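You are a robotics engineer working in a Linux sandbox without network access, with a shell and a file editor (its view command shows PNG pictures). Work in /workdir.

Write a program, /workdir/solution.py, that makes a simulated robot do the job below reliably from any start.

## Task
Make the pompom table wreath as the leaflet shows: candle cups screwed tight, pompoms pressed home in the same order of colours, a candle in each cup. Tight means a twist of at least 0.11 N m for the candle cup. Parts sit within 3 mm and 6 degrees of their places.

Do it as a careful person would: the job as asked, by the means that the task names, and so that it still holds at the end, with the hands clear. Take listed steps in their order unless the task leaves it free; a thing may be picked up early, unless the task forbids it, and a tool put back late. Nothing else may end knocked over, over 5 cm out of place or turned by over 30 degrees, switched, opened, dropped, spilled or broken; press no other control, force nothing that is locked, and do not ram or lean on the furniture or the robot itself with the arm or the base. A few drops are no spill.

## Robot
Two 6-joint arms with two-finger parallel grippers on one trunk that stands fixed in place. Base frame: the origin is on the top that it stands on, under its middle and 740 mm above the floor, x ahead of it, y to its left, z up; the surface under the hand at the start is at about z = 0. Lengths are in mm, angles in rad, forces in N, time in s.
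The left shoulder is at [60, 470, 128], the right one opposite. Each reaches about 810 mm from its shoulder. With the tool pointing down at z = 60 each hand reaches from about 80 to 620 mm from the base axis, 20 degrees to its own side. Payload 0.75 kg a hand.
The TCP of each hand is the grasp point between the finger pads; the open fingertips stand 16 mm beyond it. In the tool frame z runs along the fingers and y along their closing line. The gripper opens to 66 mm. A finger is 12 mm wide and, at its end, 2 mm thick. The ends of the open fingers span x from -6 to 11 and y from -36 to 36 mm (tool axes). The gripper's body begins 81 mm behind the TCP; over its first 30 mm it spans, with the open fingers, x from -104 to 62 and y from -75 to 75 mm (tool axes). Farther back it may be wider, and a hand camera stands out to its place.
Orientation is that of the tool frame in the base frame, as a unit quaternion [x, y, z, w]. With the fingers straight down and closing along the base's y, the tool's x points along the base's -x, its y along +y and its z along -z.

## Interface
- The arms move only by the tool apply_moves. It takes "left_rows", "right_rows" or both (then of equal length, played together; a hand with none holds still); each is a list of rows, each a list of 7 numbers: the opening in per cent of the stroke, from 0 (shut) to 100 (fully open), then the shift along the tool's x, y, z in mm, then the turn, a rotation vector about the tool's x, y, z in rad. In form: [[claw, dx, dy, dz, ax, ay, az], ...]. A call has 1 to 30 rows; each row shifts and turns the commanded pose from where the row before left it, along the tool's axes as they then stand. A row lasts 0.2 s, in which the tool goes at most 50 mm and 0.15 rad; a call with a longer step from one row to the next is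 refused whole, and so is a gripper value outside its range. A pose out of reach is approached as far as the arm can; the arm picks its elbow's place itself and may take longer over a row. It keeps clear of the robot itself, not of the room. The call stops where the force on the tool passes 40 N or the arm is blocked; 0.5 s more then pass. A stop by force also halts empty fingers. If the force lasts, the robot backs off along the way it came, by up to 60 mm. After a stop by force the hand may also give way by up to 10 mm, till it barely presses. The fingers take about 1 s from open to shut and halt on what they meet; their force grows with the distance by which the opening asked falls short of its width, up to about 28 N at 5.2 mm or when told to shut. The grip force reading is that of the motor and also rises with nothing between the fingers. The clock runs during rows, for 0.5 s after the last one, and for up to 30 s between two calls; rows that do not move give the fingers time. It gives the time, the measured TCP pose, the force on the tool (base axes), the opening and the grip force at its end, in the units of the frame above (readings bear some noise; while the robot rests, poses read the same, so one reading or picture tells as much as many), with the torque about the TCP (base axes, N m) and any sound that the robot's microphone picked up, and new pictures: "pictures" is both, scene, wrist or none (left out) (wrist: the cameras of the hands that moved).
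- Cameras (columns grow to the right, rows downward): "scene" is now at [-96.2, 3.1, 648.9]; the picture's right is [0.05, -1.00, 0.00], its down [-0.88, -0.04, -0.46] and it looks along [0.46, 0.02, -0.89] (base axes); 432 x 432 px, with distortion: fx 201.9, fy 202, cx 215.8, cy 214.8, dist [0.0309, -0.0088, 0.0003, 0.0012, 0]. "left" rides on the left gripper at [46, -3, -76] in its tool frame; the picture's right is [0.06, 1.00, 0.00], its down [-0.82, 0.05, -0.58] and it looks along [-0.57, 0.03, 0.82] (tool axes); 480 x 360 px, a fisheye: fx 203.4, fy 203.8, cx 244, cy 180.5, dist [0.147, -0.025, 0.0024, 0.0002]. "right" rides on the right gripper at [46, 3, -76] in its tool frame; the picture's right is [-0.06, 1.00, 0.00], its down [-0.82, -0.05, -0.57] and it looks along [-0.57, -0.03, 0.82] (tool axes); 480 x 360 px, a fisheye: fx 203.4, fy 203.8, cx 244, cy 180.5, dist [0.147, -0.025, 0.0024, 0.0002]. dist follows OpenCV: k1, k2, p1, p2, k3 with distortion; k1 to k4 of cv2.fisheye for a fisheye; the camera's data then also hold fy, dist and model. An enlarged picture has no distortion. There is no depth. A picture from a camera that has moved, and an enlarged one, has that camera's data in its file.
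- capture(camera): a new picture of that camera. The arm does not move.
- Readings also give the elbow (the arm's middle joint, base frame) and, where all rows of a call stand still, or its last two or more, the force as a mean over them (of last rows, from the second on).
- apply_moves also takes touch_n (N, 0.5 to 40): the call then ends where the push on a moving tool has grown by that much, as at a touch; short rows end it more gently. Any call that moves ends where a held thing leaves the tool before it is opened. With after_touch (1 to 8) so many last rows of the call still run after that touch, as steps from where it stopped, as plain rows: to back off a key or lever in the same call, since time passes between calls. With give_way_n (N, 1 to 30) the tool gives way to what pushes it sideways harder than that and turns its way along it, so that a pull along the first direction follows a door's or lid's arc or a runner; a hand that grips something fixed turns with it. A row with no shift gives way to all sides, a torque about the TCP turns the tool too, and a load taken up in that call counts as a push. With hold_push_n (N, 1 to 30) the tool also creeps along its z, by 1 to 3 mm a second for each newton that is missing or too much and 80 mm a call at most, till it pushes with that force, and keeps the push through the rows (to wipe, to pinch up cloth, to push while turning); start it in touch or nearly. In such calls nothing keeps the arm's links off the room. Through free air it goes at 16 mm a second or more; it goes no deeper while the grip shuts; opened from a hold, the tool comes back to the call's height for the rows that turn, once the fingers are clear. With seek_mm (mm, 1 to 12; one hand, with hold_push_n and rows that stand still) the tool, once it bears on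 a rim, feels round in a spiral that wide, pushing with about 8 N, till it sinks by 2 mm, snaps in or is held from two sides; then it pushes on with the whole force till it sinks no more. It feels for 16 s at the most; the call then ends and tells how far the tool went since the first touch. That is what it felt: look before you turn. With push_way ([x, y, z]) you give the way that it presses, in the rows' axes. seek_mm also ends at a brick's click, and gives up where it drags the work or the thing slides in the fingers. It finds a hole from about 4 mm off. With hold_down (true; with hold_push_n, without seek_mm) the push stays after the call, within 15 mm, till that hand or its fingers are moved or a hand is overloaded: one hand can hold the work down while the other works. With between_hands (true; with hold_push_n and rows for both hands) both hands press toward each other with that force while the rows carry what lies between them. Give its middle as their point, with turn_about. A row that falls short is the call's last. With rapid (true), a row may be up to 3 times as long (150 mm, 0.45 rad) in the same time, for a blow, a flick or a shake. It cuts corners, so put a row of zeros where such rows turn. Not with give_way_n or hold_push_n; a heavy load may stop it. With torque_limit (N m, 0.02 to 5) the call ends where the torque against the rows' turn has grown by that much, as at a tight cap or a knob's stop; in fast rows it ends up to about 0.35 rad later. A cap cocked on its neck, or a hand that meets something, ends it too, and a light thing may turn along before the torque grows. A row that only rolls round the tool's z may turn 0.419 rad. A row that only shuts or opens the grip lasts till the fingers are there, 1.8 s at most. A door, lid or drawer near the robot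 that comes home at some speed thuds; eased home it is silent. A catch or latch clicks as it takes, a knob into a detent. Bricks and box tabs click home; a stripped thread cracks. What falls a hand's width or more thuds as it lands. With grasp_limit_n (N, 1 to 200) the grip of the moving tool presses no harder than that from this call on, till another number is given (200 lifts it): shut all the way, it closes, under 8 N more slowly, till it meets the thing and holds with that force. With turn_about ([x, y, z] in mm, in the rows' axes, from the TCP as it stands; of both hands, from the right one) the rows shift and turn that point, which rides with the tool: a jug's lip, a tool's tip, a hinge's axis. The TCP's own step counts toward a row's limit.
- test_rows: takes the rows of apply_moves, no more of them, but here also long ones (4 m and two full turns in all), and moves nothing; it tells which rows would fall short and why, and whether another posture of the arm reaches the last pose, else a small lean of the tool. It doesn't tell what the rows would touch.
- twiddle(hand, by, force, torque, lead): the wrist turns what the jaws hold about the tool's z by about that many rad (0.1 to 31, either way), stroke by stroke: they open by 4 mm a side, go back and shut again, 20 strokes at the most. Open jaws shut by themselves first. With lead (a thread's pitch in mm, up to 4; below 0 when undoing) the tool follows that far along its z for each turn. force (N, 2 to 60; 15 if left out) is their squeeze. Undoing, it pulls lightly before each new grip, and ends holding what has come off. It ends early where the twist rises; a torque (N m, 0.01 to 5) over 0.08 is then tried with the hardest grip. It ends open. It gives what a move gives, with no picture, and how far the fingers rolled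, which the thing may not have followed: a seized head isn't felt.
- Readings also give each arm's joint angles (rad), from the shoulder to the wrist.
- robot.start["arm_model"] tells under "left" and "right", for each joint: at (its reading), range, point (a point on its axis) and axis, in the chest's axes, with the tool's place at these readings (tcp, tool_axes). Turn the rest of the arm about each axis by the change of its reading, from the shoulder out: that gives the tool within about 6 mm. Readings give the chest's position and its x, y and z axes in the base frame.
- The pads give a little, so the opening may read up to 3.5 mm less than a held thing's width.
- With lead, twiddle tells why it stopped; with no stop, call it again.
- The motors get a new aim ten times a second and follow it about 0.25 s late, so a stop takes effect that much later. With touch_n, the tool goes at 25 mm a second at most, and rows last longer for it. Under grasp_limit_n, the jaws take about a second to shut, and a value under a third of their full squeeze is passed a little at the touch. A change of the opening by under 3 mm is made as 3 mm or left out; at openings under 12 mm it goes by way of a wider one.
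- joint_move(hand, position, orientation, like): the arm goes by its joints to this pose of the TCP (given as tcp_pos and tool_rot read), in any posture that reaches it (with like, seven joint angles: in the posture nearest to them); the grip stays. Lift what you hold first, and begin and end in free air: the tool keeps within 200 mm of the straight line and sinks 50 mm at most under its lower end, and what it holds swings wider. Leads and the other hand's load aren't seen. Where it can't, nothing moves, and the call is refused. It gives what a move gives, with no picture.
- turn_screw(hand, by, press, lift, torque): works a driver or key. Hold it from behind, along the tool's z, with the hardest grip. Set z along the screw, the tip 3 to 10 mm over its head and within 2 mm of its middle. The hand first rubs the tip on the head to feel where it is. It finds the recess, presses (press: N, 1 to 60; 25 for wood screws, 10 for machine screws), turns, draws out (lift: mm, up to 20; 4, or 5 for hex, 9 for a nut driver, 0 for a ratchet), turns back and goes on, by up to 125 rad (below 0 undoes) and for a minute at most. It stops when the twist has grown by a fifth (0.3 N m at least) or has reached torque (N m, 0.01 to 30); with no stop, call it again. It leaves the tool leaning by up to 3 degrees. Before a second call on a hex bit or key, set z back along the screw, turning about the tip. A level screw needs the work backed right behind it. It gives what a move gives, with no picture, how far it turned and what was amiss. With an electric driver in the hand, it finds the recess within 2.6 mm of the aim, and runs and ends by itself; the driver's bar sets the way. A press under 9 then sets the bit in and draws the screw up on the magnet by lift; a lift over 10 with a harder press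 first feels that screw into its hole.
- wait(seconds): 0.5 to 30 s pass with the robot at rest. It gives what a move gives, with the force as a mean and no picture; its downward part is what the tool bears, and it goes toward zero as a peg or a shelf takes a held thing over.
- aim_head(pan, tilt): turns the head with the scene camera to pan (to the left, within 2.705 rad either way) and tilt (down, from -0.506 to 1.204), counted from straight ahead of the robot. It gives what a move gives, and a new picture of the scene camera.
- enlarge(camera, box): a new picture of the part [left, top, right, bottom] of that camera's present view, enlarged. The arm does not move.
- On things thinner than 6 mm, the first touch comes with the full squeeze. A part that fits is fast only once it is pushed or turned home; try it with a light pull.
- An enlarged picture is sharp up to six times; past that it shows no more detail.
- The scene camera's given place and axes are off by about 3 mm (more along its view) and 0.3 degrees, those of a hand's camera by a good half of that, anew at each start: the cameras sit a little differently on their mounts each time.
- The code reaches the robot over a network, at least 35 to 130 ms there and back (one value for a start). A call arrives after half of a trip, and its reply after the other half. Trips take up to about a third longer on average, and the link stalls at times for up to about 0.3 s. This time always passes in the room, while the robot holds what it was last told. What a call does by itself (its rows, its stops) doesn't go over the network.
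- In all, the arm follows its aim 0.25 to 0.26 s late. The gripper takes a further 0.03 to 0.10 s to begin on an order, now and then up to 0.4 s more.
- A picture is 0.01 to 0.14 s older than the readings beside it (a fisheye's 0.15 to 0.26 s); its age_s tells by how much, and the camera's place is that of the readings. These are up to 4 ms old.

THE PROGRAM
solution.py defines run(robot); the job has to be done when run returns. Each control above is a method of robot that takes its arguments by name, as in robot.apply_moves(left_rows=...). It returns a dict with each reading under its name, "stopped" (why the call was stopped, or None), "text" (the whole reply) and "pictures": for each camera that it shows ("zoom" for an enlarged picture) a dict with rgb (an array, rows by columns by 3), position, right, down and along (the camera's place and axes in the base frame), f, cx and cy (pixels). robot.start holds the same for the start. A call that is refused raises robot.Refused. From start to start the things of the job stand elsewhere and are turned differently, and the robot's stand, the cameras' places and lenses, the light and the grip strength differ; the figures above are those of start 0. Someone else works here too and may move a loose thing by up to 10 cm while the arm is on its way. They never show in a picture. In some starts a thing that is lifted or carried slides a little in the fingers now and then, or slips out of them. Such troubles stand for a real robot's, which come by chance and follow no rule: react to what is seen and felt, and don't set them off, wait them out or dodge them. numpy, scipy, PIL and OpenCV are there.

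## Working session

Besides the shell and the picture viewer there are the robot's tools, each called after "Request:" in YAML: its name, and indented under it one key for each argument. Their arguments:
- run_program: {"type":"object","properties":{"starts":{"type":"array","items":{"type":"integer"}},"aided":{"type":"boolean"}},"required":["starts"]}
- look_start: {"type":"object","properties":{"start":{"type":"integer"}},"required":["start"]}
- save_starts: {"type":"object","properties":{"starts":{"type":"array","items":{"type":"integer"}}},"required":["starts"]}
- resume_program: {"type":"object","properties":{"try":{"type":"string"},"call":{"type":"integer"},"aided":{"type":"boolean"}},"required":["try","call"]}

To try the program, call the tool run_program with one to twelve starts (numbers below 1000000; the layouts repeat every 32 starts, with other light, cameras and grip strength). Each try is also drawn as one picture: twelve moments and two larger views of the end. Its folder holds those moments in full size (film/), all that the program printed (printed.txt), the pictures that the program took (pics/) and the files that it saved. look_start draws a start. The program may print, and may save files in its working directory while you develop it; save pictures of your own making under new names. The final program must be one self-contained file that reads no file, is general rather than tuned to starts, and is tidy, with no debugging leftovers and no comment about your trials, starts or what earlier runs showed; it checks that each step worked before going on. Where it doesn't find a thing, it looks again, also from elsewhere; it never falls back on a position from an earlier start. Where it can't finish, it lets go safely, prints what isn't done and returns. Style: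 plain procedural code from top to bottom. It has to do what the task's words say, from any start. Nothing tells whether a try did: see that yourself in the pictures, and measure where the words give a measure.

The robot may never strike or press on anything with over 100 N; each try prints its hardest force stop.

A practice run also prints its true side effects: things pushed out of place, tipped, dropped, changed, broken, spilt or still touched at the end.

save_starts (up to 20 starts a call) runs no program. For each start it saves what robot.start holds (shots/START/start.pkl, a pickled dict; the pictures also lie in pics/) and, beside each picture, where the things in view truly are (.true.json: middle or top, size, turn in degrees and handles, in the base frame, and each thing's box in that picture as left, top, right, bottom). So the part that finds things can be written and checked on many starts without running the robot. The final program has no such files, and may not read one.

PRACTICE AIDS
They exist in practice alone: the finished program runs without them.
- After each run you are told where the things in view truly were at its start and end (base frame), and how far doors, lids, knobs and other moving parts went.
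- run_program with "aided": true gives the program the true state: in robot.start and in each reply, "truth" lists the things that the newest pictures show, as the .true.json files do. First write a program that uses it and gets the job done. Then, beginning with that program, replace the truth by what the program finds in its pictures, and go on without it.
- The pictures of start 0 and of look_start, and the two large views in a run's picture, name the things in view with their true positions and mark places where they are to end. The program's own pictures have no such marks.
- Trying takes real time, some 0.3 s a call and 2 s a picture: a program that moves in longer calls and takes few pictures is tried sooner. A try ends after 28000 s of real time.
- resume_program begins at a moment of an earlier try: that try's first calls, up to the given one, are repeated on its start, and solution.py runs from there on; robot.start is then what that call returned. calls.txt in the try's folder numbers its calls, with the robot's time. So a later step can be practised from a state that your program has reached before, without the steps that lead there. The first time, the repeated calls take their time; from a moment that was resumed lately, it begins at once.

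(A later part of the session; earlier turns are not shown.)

```bash
cd /workdir && wc -l src/*.py && cat src/g_act.py
```

```text
   178 src/a_geom.py
   204 src/b_move.py
   223 src/c_calib.py
   422 src/d_see.py
   276 src/e_plan.py
   291 src/f_find.py
   559 src/g_act.py
  2153 total
# ---------------------------------------------------------------------------------------------------------------------
# The work itself.

THREAD = 6 * np.pi
TIGHT = 0.26
LAST_ROLL = 2.9
PATIENCE = 24
# How far a part's end goes into its place by hand: all the way, far enough to stop, and at the least.
DEPTHS = {"cup": (7, 5.5, 5.5), "candle": (26, 30, 16.5), "ball": (11, 9, 6.5)}
# Where a peg is tried round a hole, and how it is rocked there: along the camera's line of sight and across it.
PECKS = 1.8 * np.array([[0, 0], [1, 0], [-1, 0], [0, 1], [0, -1], [2, 0], [-2, 0], [1, 1], [-1, -1], [1, -1], [-1, 1]])
ROCKS = np.array([[0, 0], [0, 0.11], [0, -0.11], [0.08, 0], [-0.08, 0]])


def choose_pick(world, things, place, arms):
    """The best plan to pick up one of these things, with less and less room to spare; None if there is none."""
    for world.least_gap in (0.0, -2.5, -5.0):
        plans = []
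        for thing in things:
            for arm in arms:
                if thing.centre[1] * SIDE[arm.hand] > -110:
                    plan = plan_pick(world, arm, thing, place)
                    plan.cost += 12 * (arm.hand != hand_for(place, arm.hand)) + 3 * (thing.clarity < 1.0)
                    plans.append(plan)
        best = min(plans, key=lambda plan: plan.cost, default=None)
        if best is not None and np.isfinite(best.cost):
            return best
    return None


def hover_over(world, arm, plan, place):
    """Look at a thing from above till the plan suits what is seen; gives the plan as it is then."""
    for _ in range(4):
        thing = plan.thing
        dbg("PICK", arm.hand, describe(world, thing), plan.cost, slant_of(plan.load.axis), plan.load.axis[1], world.least_gap)
        arm.claw = claw_for(OPENING[thing.kind] + world.least_gap)
        travel(world, arm, plan.frame, plan.tcp + HOVER[thing.kind] * UP)
        plan = choose_pick(world, [look_again(world, arm, thing)], place, [arm])
        if plan is None:
            raise Trouble(f"the {thing.kind} part can't be gripped where it lies")
        hover = joints_for(arm, plan.frame, plan.tcp + HOVER[thing.kind] * UP)
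        if np.abs(hover - arm.q).max() < 0.45 and norm((plan.tcp - tool_pose(arm)[1])[:2]) < 25:
            break
    arm.claw = claw_for(OPENING[thing.kind] + world.least_gap)
    if np.abs(hover - arm.q).max() > 0.02:
        travel(world, arm, plan.frame, plan.tcp + HOVER[thing.kind] * UP)
    return plan


def grip_and_lift(world, arm, plan):
    thing = plan.thing
    go_straight(arm, plan.frame, plan.tcp + 4 * UP, 0.4)
    close_in(arm, plan.frame, plan.tcp, plan.load.centre, 1.2)
    frame, tcp = tool_pose(arm)
    set_claw(arm, 0)
    dbg("grip", arm.width, slant_of(plan.load.axis), tcp - plan.tcp)
    if abs(arm.width - WIDTH[thing.kind]) > 4.5:
        raise Trouble(f"the grip missed the {thing.kind} part")
    rise(arm, 27, 0.25)
    dbg("lifted", tool_pose(arm)[1] - tcp)
    if tool_pose(arm)[1][2] < tcp[2] + 15:
        go_straight(arm, frame, tcp, 0.15)
        raise Trouble(f"the {thing.kind} part is stuck")
    forget(world, thing)
    arm.load = make_thing(thing.kind, frame.T @ (thing.centre - tcp) * [1, 0, 1], plan.load.axis)
    arm.misses = arm.blind = 0


def pick_up(world, plan, place):
    """Take a thing as planned. A grip that fails is noted, so that the next one is another."""
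    arm = take_turn(world, plan.arm.hand)
    try:
        plan = hover_over(world, arm, plan, place)
        grip_and_lift(world, arm, plan)
    except Trouble:
        world.failures.append((plan.thing.centre.copy(), plan.frame))
        raise
    rise(arm, 35)


def in_the_way(world, kind, place):
    """The loose things that lie at a place on the ring."""
    seat = seat_of(world, kind, place)
    return [thing for thing in world.things
            if thing_gap(thing, seat.centre) < 33 and len(failures_at(world, thing)) < 3]


def on_the_brink(world, thing):
    """Whether a pompom lies so near the mat's edge that it may roll off the table. It rolls across its peg."""
    middle, half, top = BLOCKS[0]
    gaps = half - np.abs(to_board(world, thing.centre)[:2] - middle)
    rolls = np.abs(thing.axis @ about_z(np.array(world.yaw)))[1::-1] > 0.85
    return thing.kind in COLOURS and thing.centre[2] > top + BALL - 3 and (gaps < 3.5 + 8 * rolls).any()


def headroom(world, spots, things):
    """The free room at a finger's height over these spots."""
    return room_gap(world, spots * [1, 1, 0] + 70 * UP, things)


def cornered(world, thing):
    return thing.kind in COLOURS and headroom(world, thing.centre, []) < BALL + 12


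def draw_out(world, thing):
    """Nip a pompom above its peg, wherever that points, and draw it into the open; tells whether a hand gets there."""
    arm = take_turn(world, "left" if thing.centre[1] > 0 else "right")
    others = [other for other in all_things(world) if other is not thing]
    goals = circle_points(thing.centre, UP, 40.0, 24)
    goal = goals[np.argmax(headroom(world, goals, others) + 3 * np.minimum(room_gap(world, goals, others), BALL))]
    frames = tool_frame(np.arange(0, 6.2, 0.13)[:, None], [-0.6, -0.3, 0.0, 0.3, 0.6]).reshape(-1, 3, 3)
    nip, opening, planned = np.array([2.5, 0.0, 12.0]), OPENING[thing.kind], thing.centre
    costs, world.least_gap = 1 + frames[:, 2, 2], -2.5
    for spot in (planned, goal):
        costs = pose_costs(world, arm, frames, spot - frames @ nip, costs, opening, 65, others, len(frames))
    if not np.isfinite(costs.min()):
        return False
    frame = frames[costs.argmin()]
    dbg("DRAW", describe(world, thing), goal - planned, costs.min(), frame[:, 2], frame[:, 1])
    arm.claw, world.draws = claw_for(opening), world.draws + 1
    travel(world, arm, frame, planned - frame @ nip + 65 * UP)
    centre = look_again(world, arm, thing).centre
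    if norm(centre - planned) < 12:
        go_straight(arm, frame, centre - frame @ nip + 4 * UP, 0.2)
        close_in(arm, frame, centre - frame @ nip, nip, 1.5)
        set_claw(arm, 0)
        dbg("nipped", arm.width, place_of(arm, nip) - centre)
        go_straight(arm, frame, goal - frame @ nip + 2 * UP, 0.15)
        dbg("drawn", arm.width, place_of(arm, nip) - goal)
        let_go(arm, 60)
        world.upset = True
    return True


def fetch(world, kind, place):
    """Pick up a part of this kind, or first a thing that is on the brink or in the way; a cornered one is freed."""
    if missing(world, kind) > 0 and world.sweeps < 6:
        world.sweeps += 1
        sweep(world, kind)
    wanted = in_the_way(world, kind, place) or [thing for thing in world.things if thing.kind == kind]
    neighbours = [thing for thing in world.things if any(0 < thing_gap(thing, other.centre) < 65 for other in wanted)]
    unsafe = [thing for thing in world.things if on_the_brink(world, thing) and not failures_at(world, thing)]
    for things in (unsafe, wanted, [thing for thing in neighbours if thing.kind != "candle"], neighbours):
        goal = place if all(thing.kind == kind for thing in things) else 0
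        plan = choose_pick(world, things, goal, world.arms.values())
        hard = plan is None or world.least_gap < 0 or failures_at(world, plan.thing)
        if hard and world.draws < 6 and any(draw_out(world, thing) for thing in things if cornered(world, thing)):
            return
        if plan is not None:
            return pick_up(world, plan, goal)
    raise Trouble(f"no {kind} part is in reach")


def let_go(arm, height):
    set_claw(arm, arm.width + 14)
    arm.load = None
    rise(arm, height)


def put_down(world, arm, place):
    world.least_gap = -2.5
    plan = plan_rest(world, arm, arm.load, place)
    if not np.isfinite(plan.cost):
        raise Trouble("no place to put the part down")
    dbg("REST", plan.cost, describe(world, plan.goal))
    travel(world, arm, plan.frame, plan.tcp + 60 * UP)
    go_straight(arm, plan.frame, plan.tcp + 8 * UP, 0.5)
    push_along(arm, plan.frame, np.zeros(3), [plan.tcp + z * UP for z in (5, 2, 0, -1, -1)], [0, 0, 0, 1, 1.5])
    plan.goal.clarity = 1.0
    world.things.append(plan.goal)
    let_go(arm, 60)


def find_mouth(world, view, kind, place):
    """Where the hole, stud or cup for this part is, as a hand's view shows it; None if it doesn't."""
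    if kind in COLOURS and HOLES.index(place) in view["holes"]:
        return at_height(view, view["holes"][HOLES.index(place)], RING_TOP - CHAMFER) + CHAMFER * UP
    if kind == "cup" and sum(hole < len(HOLES) for hole in view["holes"]) >= 2:
        return mouth_of(world, kind, place)
    if kind == "candle":
        cup = seat_of(world, "cup", place)
        layers = [("rim", colour_map(view, "rim", cup.centre))]
        centre, _, share = fit_outline(view, layers, cup.centre, cup.axis, np.diag([8, 8, 0.1]), [])
        dbg("rim", share, centre - cup.centre)
        if share > 0.45:
            world.ring = world.ring + np.r_[(centre - cup.centre)[:2], 0]
            return mouth_of(world, kind, place)
    return None


def depth_in(arm, mouth):
    return mouth[2] - place_of(arm, end_of(arm.load))[2]


def set_on(arm, frame, spot, force):
    """Lower the load's end onto a spot till it presses with this force or sinks in."""
    end = end_of(arm.load)
    close_in(arm, frame, spot - frame @ end + 4 * UP, end)
    push_along(arm, frame, end, [spot + z * UP for z in (2, 0.5, -1, -1, -1, -1)],
               force * np.array([0, 0, 0.15, 0.45, 0.75, 1]))
    dbg("feel", place_of(arm, end) - spot, arm.reply[arm.hand + "_force"])


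def ease_in(arm, frame, mouth, swings):
    """Push the load's end on into a mouth, rocked by these swings while it sticks; tells whether it is in."""
    end, (full, enough, least) = end_of(arm.load), DEPTHS.get(arm.load.kind, DEPTHS["ball"])
    spot = np.r_[place_of(arm, end)[:2], mouth[2]]
    for swing in swings:
        before = -np.inf
        while before + 2 < depth_in(arm, mouth) < enough:
            before = depth_in(arm, mouth)
            depths = np.linspace(before, full if before > 4.5 else before + 4, 4)[[0, 1, 2, 3, 3, 3]]
            push_along(arm, turn(swing) @ frame, end, spot - np.outer(depths, UP), [2, 2, 3, 3, 4, 4])
            dbg("in", place_of(arm, end) - mouth, swing)
    return depth_in(arm, mouth) > least


def sticks_in(arm, frame, mouth):
    """Draw the load's end off a mouth. Where the ring comes along, set it down again and tell so."""
    end = end_of(arm.load)
    low = place_of(arm, end)
    push_along(arm, frame, end, np.linspace(low, np.r_[low[:2], mouth[2] + 11], 5), np.zeros(5))
    dbg("out", place_of(arm, end) - mouth)
    if depth_in(arm, mouth) < -6:
        return False
    push_along(arm, frame, end, np.linspace(place_of(arm, end), low - 3 * UP, 5), [0, 0, 2, 4, 4])
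    return True


def circle_in(arm, frame, mouth):
    """Set a cup on its stud and feel round in growing circles till it yields to a push; tells whether it went in."""
    set_on(arm, frame, mouth, 7)
    for radius in (0, 2.3, 3.4, 4.5):
        if radius:
            circle = [[radius * np.cos(a), radius * np.sin(a), -1] for a in np.linspace(0, 2 * np.pi, 10)]
            push_along(arm, frame, end_of(arm.load), mouth + np.array(circle + [[0, 0, -1]] * 3), [3.5] * 11 + [6, 7])
            dbg("feel", place_of(arm, end_of(arm.load)) - mouth)
        if ease_in(arm, frame, mouth, np.zeros((1, 3))):
            return True
    return False


def wobble_in(arm, frame, mouth):
    """Set a candle on its cup, swing it round its foot while it sticks and push it down; tells whether it is home."""
    angles = np.linspace(0, 4 * np.pi, 17)
    swings = ramp(np.minimum(angles, angles[::-1]), 0, 1.5)[:, None] * np.c_[np.cos(angles), np.sin(angles), 0 * angles]
    set_on(arm, frame, mouth, 7)
    for again in range(3):
        depth = max(depth_in(arm, mouth), 1)
        if again or depth < 7:
            spots = mouth - np.outer(np.linspace(depth, depth + 2, len(angles)), UP)
            frames = turn((0.08 if depth < 7 else 0.025) * swings) @ frame
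            push_along(arm, frames, end_of(arm.load), spots, np.full(len(angles), 5))
            dbg("feel", place_of(arm, end_of(arm.load)) - mouth)
        if depth_in(arm, mouth) > 2.5 and ease_in(arm, frame, mouth, np.zeros((1, 3))):
            return True
    return False


def peck_in(arm, frame, mouth):
    """Try a pompom's peg on and round its hole, never dragging it over the wood; tells whether it went in."""
    ahead = unit(frame @ (end_of(arm.load) - arm.mount) * [1, 1, 0])
    ways, level, jams = np.array([ahead, np.cross(UP, ahead)]), 0.0, 0
    for peck in PECKS @ ways:
        set_on(arm, frame, mouth + peck, 5)
        if depth_in(arm, mouth) > level + 0.7:
            level, jams = min(depth_in(arm, mouth), 2.5), jams + 1
            if ease_in(arm, frame, mouth, ROCKS @ ways) or sticks_in(arm, frame, mouth):
                return True
            if jams == 2:
                break
        else:
            push_along(arm, frame, end_of(arm.load), [mouth + peck + z * UP for z in (1, 5)], [0, 0])
    return False


def deliver(world, arm, place):
    """Bring the load to its place and let it in; a load that is badly held is put down instead."""
    kind, world.least_gap = arm.load.kind, -2.5
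    plan, tries = plan_delivery(world, arm, arm.load, place), 3 if kind == "candle" else 2
    if np.isfinite(plan.cost) and arm.misses < tries:
        show_load(world, arm, plan)
        arm.misses += 0 if measure_load(arm) else tries
        if kind == "cup" and np.isfinite(grip_cost(kind, arm.load.axis)):
            arm.load.axis = UP.copy()
        plan = plan_delivery(world, arm, arm.load, place)
    if not np.isfinite(plan.cost) or arm.misses >= tries or in_the_way(world, kind, place):
        return put_down(world, arm, place)
    dbg("DELIVER", arm.hand, kind, place, plan.cost)
    show_place(world, arm, plan, place)
    mouth = find_mouth(world, look(world, arm), kind, place)
    if mouth is None:
        arm.blind += 1
        if arm.blind == 1:
            raise Trouble(f"the place for the {kind} part isn't where it was")
        mouth = mouth_of(world, kind, place)
    dbg("mouth", mouth - on_ring(world.ring, PLACES[place]), describe(world, load_in_room(arm)), true_near(world, load_in_room(arm).centre), plan.frame[:2, 0])
    tcp = mouth - plan.frame @ end_of(arm.load)
    if norm((tcp - tool_pose(arm)[1])[:2]) > 7 or norm(turn_between(tool_pose(arm)[0], plan.frame)) > 0.1:
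        travel(world, arm, plan.frame, tcp + 24 * UP)
    go_straight(arm, plan.frame, tcp + 7 * UP, 0.15)
    arm.snapped, arm.misses = False, arm.misses + 1
    ring_touched(world)
    if {"cup": circle_in, "candle": wobble_in}.get(kind, peck_in)(arm, plan.frame, mouth):
        world.placed[kind, place], arm.load = arm, None
        return fasten(world, kind, place, True)
    rise(arm, 28, 0.15)
    rise(arm, 25)


def screw_tight(arm):
    """Screw the gripped cup down in strokes of the wrist, the last part in small steps, till its twist is high."""
    side, cup = SIDE[arm.hand], tool_pose(arm)[1] * [1, 1, 0] + (RING_TOP + 23) * UP
    turned, twist, snug, wary = 0.0, 0.0, 0.0, 0.0
    while turned < THREAD + 9:
        room = LAST_ROLL + side * arm.q[5]
        if room < 0.25:
            set_claw(arm, 46)
            roll(arm, room - 2 * LAST_ROLL)
            frame = tool_pose(arm)[0]
            close_in(arm, turn(np.cross(frame[:, 2], -UP)) @ frame, cup, within=1.0)
            set_claw(arm, 0)
            if abs(arm.width - WIDTH["cup"]) > 4.5:
                raise Trouble("the grip missed the cup")
            continue
        before = arm.q[5]
        if twist < 0.11 and wary <= turned < THREAD - 1.3:
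            roll(arm, min(room, THREAD - 1 - turned), 1.0, torque_limit=0.12)
        else:
            roll(arm, 0.22 if twist < 0.11 else 0.1 if twist < 0.17 else 0.06, 1.0)
        turned += side * (before - arm.q[5])
        twist = arm.reply[arm.hand + "_ft_torque"][2]
        wary = turned + 1.2 if arm.reply["stopped"] else wary
        snug += side * (before - arm.q[5]) * (twist > 0.17)
        dbg("screw", turned, twist, arm.reply["stopped"] and "stop", place_of(arm, np.zeros(3)) - cup)
        if twist > TIGHT or snug > 0.6:
            return True
    return False


def press_home(world, arm, kind, place):
    """Press a pompom that stands in its hole down with the fingertips till it snaps in."""
    view, seat = look(world, arm), seat_of(world, kind, place)
    layers = edge_layers(view, kind, seat.centre, seat.axis)
    centre, _, share = fit_outline(view, layers, seat.centre, seat.axis, np.diag([8, 8, 3]), [])
    dbg("stands", share, centre - seat.centre, arm.snapped, true_near(world, centre))
    if share < 0.3 or norm((centre - seat.centre)[:2]) > 6.5:
        return False
    frames = tool_frame(np.arange(0, 6.2, 0.26)[:, None], [0.2, 0.45, 0.7]).reshape(-1, 3, 3)
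    tip, top = np.array([7.0, 0.0, 16.0]), seat.centre + BALL * UP
    others = [thing for thing in all_things(world) if norm(thing.centre - seat.centre) > 1]
    costs = pose_costs(world, arm, frames, top - frames @ tip, 1 + frames[:, 2, 2], 13, 18, others)
    frame = frames[costs.argmin()]
    arm.claw = claw_for(13)
    lean = (centre - seat.centre) * [1, 1, 0] * ramp(norm((centre - seat.centre)[:2]), 2, 5)
    travel(world, arm, frame, top + lean - frame @ tip + 18 * UP)
    close_in(arm, frame, top + lean - frame @ tip + 10 * UP, tip, 1.5)
    spots = top + np.outer([7, 4, 2, 0, 0, 0, 0, 0], UP) + np.outer([1, 1, 1, 0.6, 0.2, 0, 0, 0], lean)
    push_along(arm, frame, tip, spots, [0, 0, 1, 4, 9, 14, 17, 17])
    for force in (24, 30):
        dbg("press", place_of(arm, tip) - top, arm.reply[arm.hand + "_force"], arm.snapped)
        if not arm.snapped:
            push_along(arm, frame, tip, [top] * 3, [force - 3, force, force])
    push_along(arm, frame, tip, [top + z * UP for z in (0, 0, 3, 10, 22)], [10, 3, 0, 0, 0])
    return arm.snapped


def fasten(world, kind, place, in_hand):
    """Finish a part that is at its place, still in the hand or left there before."""
    arm = take_turn(world, world.placed[kind, place].hand)
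    seat = seat_of(world, kind, place)
    if kind == "cup":
        if not in_hand:
            plan = plan_put(world, arm, make_thing(kind, 6.5 * UP, UP), seat, 28)
            arm.claw = claw_for(48)
            travel(world, arm, plan.frame, plan.tcp + 45 * UP)
            look(world, arm)
            go_straight(arm, plan.frame, seat_of(world, kind, place).centre + 8 * UP, 0.3)
            set_claw(arm, 0)
        worked = abs(arm.width - WIDTH[kind]) < 4.5 and screw_tight(arm)
        let_go(arm, 55)
        ring_touched(world)
        look(world, arm)
    elif kind == "candle":
        worked = True
        let_go(arm, 100)
    else:
        if in_hand:
            let_go(arm, 50)
        else:
            look_from_above(world, arm, seat.centre)
        worked = press_home(world, arm, kind, place)
    dbg("FASTENED", kind, place, worked, arm.reply["clock"])
    if not worked:
        del world.placed[kind, place]
        raise Trouble(f"the {kind} part didn't go home")
    world.done.add((kind, place))


def ring_in_reach(world, kind, place):
    """Slide the ring by its band if it has strayed, or a little if a hand can't stand upright over this stud."""
    arm, home = world.arms[hand_for(place, "left")], np.r_[world.origin[:2], world.yaw]
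    upright = joints_for(arm, tool_frame(0), on_ring(world.ring, PLACES[place]) + 22 * UP)[2] > STRAIGHT_ELBOW + 0.41
    if norm((world.ring - home) * [1, 1, 120]) < 48 and (upright or kind != "cup"):
        return
    shifts = [np.array([x, y, a]) for x in range(-24, 1, 4) for y in range(-24, 25, 4)
              for a in np.arange(-0.2, 0.21, 0.05)]
    shoulders = np.array([shoulder_of(hand_for(stud, None)) for stud in STUDS])

    def strain(shift):
        spans = norm((on_ring(home + shift, PLACES[STUDS]) - shoulders)[:, :2])
        return 6 * max(spans.max() - 562, 0) ** 2 + norm(shift * [1, 1, 120]) ** 2

    goal = home + min(shifts, key=strain)
    angles = np.repeat(np.arange(0, 6.2, 0.196), 2)
    grips = np.c_[RING_RADIUS * np.cos(angles), RING_RADIUS * np.sin(angles), np.full(len(angles), RING_TOP + 2)]
    headings = angles + np.resize([np.pi / 2, -np.pi / 2], len(angles))
    take_turn(world, arm.hand)
    world.least_gap = 0.0
    strokes = norm(on_ring(goal, grips) - on_ring(world.ring, grips))
    costs = posture_cost(joints_for(arm, tool_frame(headings + goal[2]), on_ring(goal, grips)))
    costs = pose_costs(world, arm, tool_frame(headings + world.ring[2]), on_ring(world.ring, grips),
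                       costs + 6 * (1 - strokes / (strokes.max() + 1)), STROKE, 60, all_things(world))
    if not np.isfinite(costs.min()):
        return
    grip, heading = grips[costs.argmin()], headings[costs.argmin()]
    dbg("DRAG", world.ring - home, goal - home, grip)
    arm.claw = 100.0
    travel(world, arm, tool_frame(heading + world.ring[2]), on_ring(world.ring, grip) + 60 * UP)
    look(world, arm)
    go_straight(arm, tool_frame(heading + world.ring[2]), on_ring(world.ring, grip), 0.3)
    set_claw(arm, 0)
    rings = np.linspace(world.ring, goal, 12)
    tcps = np.array([on_ring(ring, grip) for ring in rings])
    follow(arm, joints_for(arm, tool_frame(heading + rings[:, 2]), tcps), 0.12)
    world.ring, world.ring_spread = goal, np.diag([4.0, 4.0, 0.04]) ** 2
    let_go(arm, 70)
    look(world, arm)
    dbg("dragged", world.ring - home)


def work_on(world, kind, place):
    """Do the next thing toward having a part at this place."""
    holder = next((arm for arm in world.arms.values() if arm.load is not None), None)
    if (kind, place) in world.placed:
        fasten(world, kind, place, False)
    elif holder is None:
        ring_in_reach(world, kind, place)
        fetch(world, kind, place)
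    elif holder.load.kind == kind:
        deliver(world, holder, place)
    else:
        put_down(world, holder, 0)


def back_off(world):
    """After trouble, free the hands and lift them; one that still holds its part keeps it."""
    for arm in world.arms.values():
        if arm.load is not None:
            set_claw(arm, 0)
            if abs(arm.width - WIDTH[arm.load.kind]) > 6:
                arm.load = None
        if arm.load is None and arm.claw == 0:
            set_claw(arm, max(arm.width + 14, 30))
        if not arm.parked and tool_pose(arm)[1][2] < 170:
            rise(arm, min(180 - tool_pose(arm)[1][2], 90), 0.3)


def check_candles(world):
    """Strike out the candles that the scene camera doesn't show standing in their cups."""
    for arm in world.arms.values():
        park(world, arm)
    for place in [place for kind, place in world.placed if kind == "candle"]:
        candle = seat_of(world, "candle", place)
        wood = on_board(world, [-2, np.sign(PLACES[place, 1]) * 205, RACK_TOP])
        view = zoom_scene(world, np.concatenate([point + 30 * DIRECTIONS[::100] for point in (candle.centre, wood)]))
        if not shows_candle(view, candle, wood):
            dbg("STRUCK", place)
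            world.done.discard(("candle", place))
            del world.placed["candle", place]
            world.upset = True


def clear_view(world):
    for arm in world.arms.values():
        sync_aim(arm)
        follow(arm, np.linspace(arm.q, joints_for(arm, *park_pose(arm)), 20))
        arm.parked = True


def get_ready(world):
    """Find the board and the parts, and let both arms learn their errors."""
    clear_view(world)
    for tilt in (None, 1.0, 1.15, 0.85):
        if tilt is not None:
            world.robot.aim_head(pan=0.0, tilt=tilt)
        if find_board(world):
            break
    else:
        raise Trouble("the ring was not found")
    survey(world)
    for arm in world.arms.values():
        calibrate(world, arm)
    world.ready = True


def attempt(world, action, *arguments):
    """Try an action, taking stock anew if the one before ran into trouble; tells whether it went through."""
    try:
        if world.upset:
            back_off(world)
            if world.ready:
                survey(world)
            world.upset = False
        action(world, *arguments)
        return True
    except (Trouble, world.robot.Refused, ValueError) as trouble:
        dbg("TROUBLE", trouble)
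        print("Taking stock again:", trouble)
        world.upset = True
        return False


def parts_left(world):
    return [(kind, place) for kind, places in STEPS.items() for place in places if (kind, place) not in world.done]


def make_wreath(world):
    """Work through the leaflet's steps in their order, till all are done or one part has had too many tries."""
    effort = {}
    while parts_left(world):
        part = parts_left(world)[0]
        effort[part] = effort.get(part, 0) + (1 if attempt(world, work_on, *part) else 2)
        if not parts_left(world):
            attempt(world, check_candles)
        elif effort[part] > PATIENCE and part not in world.done:
            if dev_give_up(world, part): continue
            return


def clear_hands(world):
    for arm in world.arms.values():
        if arm.load is not None:
            put_down(world, arm, 0)
        park(world, arm)


def run(robot):
    world = SimpleNamespace(robot=robot, arms={hand: make_arm(robot, hand) for hand in ("right", "left")}, things=[],
                            placed={}, done=set(), failures=[], sweeps=0, draws=0, least_gap=0.0, ready=False,
                            upset=False)
    dbg(dev_steps(world))
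    if any(attempt(world, get_ready) for _ in range(3)):
        make_wreath(world)
        any(attempt(world, clear_hands) for _ in range(3))
    if parts_left(world):
        print("Not done:", ", ".join(f"{kind} at place {place}" for kind, place in parts_left(world)))
    else:
        print("The wreath is done.")
```

```bash
cd /workdir && ls runs/032_start2025 runs/032_start2025/film | head -40; ls runs/032_start2025/pics | wc -l; cut -c1-170 runs/032_start2025/calls.txt | head -150
```

```text
runs/032_start2025:
calls.txt
film
film.png
pics
printed.txt
solution.py

runs/032_start2025/film:
00_0s.png
01_29s.png
02_54s.png
03_91s.png
04_134s.png
05_169s.png
06_233s.png
07_293s.png
08_401s.png
09_558s.png
10_619s.png
11_723s.png
604
1 0.8 s joint_move
2 2.3 s apply_moves
3 3.1 s joint_move
4 5.1 s apply_moves
5 5.1 s capture
6 5.2 s enlarge
7 5.3 s enlarge
8 5.4 s enlarge
9 5.7 s enlarge
10 5.7 s enlarge
11 5.8 s enlarge
12 5.8 s enlarge
13 5.9 s enlarge
14 5.9 s enlarge
15 6.0 s enlarge
16 6.0 s enlarge
17 6.1 s enlarge
18 6.2 s enlarge
19 6.2 s enlarge
20 6.2 s enlarge
21 13.2 s apply_moves
22 14.2 s wait
23 14.3 s capture
24 18.3 s apply_moves
25 19.3 s wait
26 19.4 s capture
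27 22.7 s apply_moves
28 23.7 s wait
29 23.8 s capture
30 27.7 s apply_moves
31 28.8 s wait
32 28.8 s capture
33 31.6 s apply_moves
34 32.6 s wait
35 32.6 s capture
36 35.8 s apply_moves
37 39.0 s apply_moves
38 40.1 s wait
39 40.1 s capture
40 43.8 s apply_moves
41 44.9 s wait
42 44.9 s capture
43 48.2 s apply_moves
44 49.3 s wait
45 49.4 s capture
46 53.3 s apply_moves
47 54.3 s wait
48 54.4 s capture
49 57.1 s apply_moves
50 58.1 s wait
51 58.2 s capture
52 60.9 s apply_moves
53 64.8 s apply_moves
54 65.8 s wait
55 65.8 s capture
56 66.4 s enlarge
57 69.8 s apply_moves
58 71.5 s apply_moves
59 73.1 s apply_moves
60 74.8 s apply_moves
61 76.3 s apply_moves
62 77.7 s apply_moves
63 80.8 s apply_moves
64 82.4 s apply_moves
65 84.0 s apply_moves
66 84.9 s apply_moves
67 86.5 s apply_moves
68 91.4 s apply_moves
69 92.5 s wait
70 92.5 s capture
71 93.1 s enlarge
72 95.1 s apply_moves
73 96.7 s apply_moves
74 97.9 s apply_moves
75 99.4 s apply_moves
76 100.9 s apply_moves
77 104.7 s apply_moves
78 104.8 s enlarge
79 106.7 s apply_moves
80 107.8 s wait
81 107.8 s capture
82 109.5 s apply_moves
83 111.1 s apply_moves
84 112.7 s apply_moves
85 114.2 s apply_moves
86 116.0 s apply_moves
87 117.7 s apply_moves
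88 120.1 s apply_moves
89 121.5 s apply_moves
90 125.2 s apply_moves
91 126.8 s apply_moves
92 128.3 s apply_moves
93 129.9 s apply_moves
94 130.9 s apply_moves
95 134.4 s apply_moves
96 135.4 s apply_moves
97 139.0 s apply_moves
98 140.5 s apply_moves
99 142.1 s apply_moves
100 143.2 s apply_moves
101 146.8 s apply_moves
102 147.8 s apply_moves
103 151.3 s apply_moves
104 152.9 s apply_moves
105 154.4 s apply_moves
106 156.0 s apply_moves
107 157.0 s apply_moves
108 158.9 s apply_moves
109 159.7 s apply_moves
110 160.4 s apply_moves
111 161.2 s apply_moves
112 161.9 s apply_moves
113 162.7 s apply_moves
114 163.4 s apply_moves
115 164.2 s apply_moves
116 164.9 s apply_moves
117 165.7 s apply_moves
118 167.0 s apply_moves
119 168.6 s apply_moves
120 169.7 s wait
121 169.7 s capture
122 172.6 s apply_moves
123 173.6 s wait
124 173.7 s capture
125 174.5 s enlarge
126 176.5 s apply_moves
127 178.1 s apply_moves
128 179.7 s apply_moves
129 181.2 s apply_moves
130 182.4 s apply_moves
131 183.9 s apply_moves
132 185.3 s apply_moves
133 187.9 s apply_moves
134 187.9 s enlarge
135 189.8 s apply_moves
136 190.8 s wait
137 190.8 s capture
138 192.5 s apply_moves
139 194.0 s apply_moves
140 195.8 s apply_moves
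141 197.6 s apply_moves
142 199.1 s apply_moves
143 200.5 s apply_moves
144 204.1 s apply_moves
145 205.6 s apply_moves
146 206.6 s apply_moves
147 210.1 s apply_moves
148 211.5 s apply_moves
149 215.1 s apply_moves
150 216.6 s apply_moves
```

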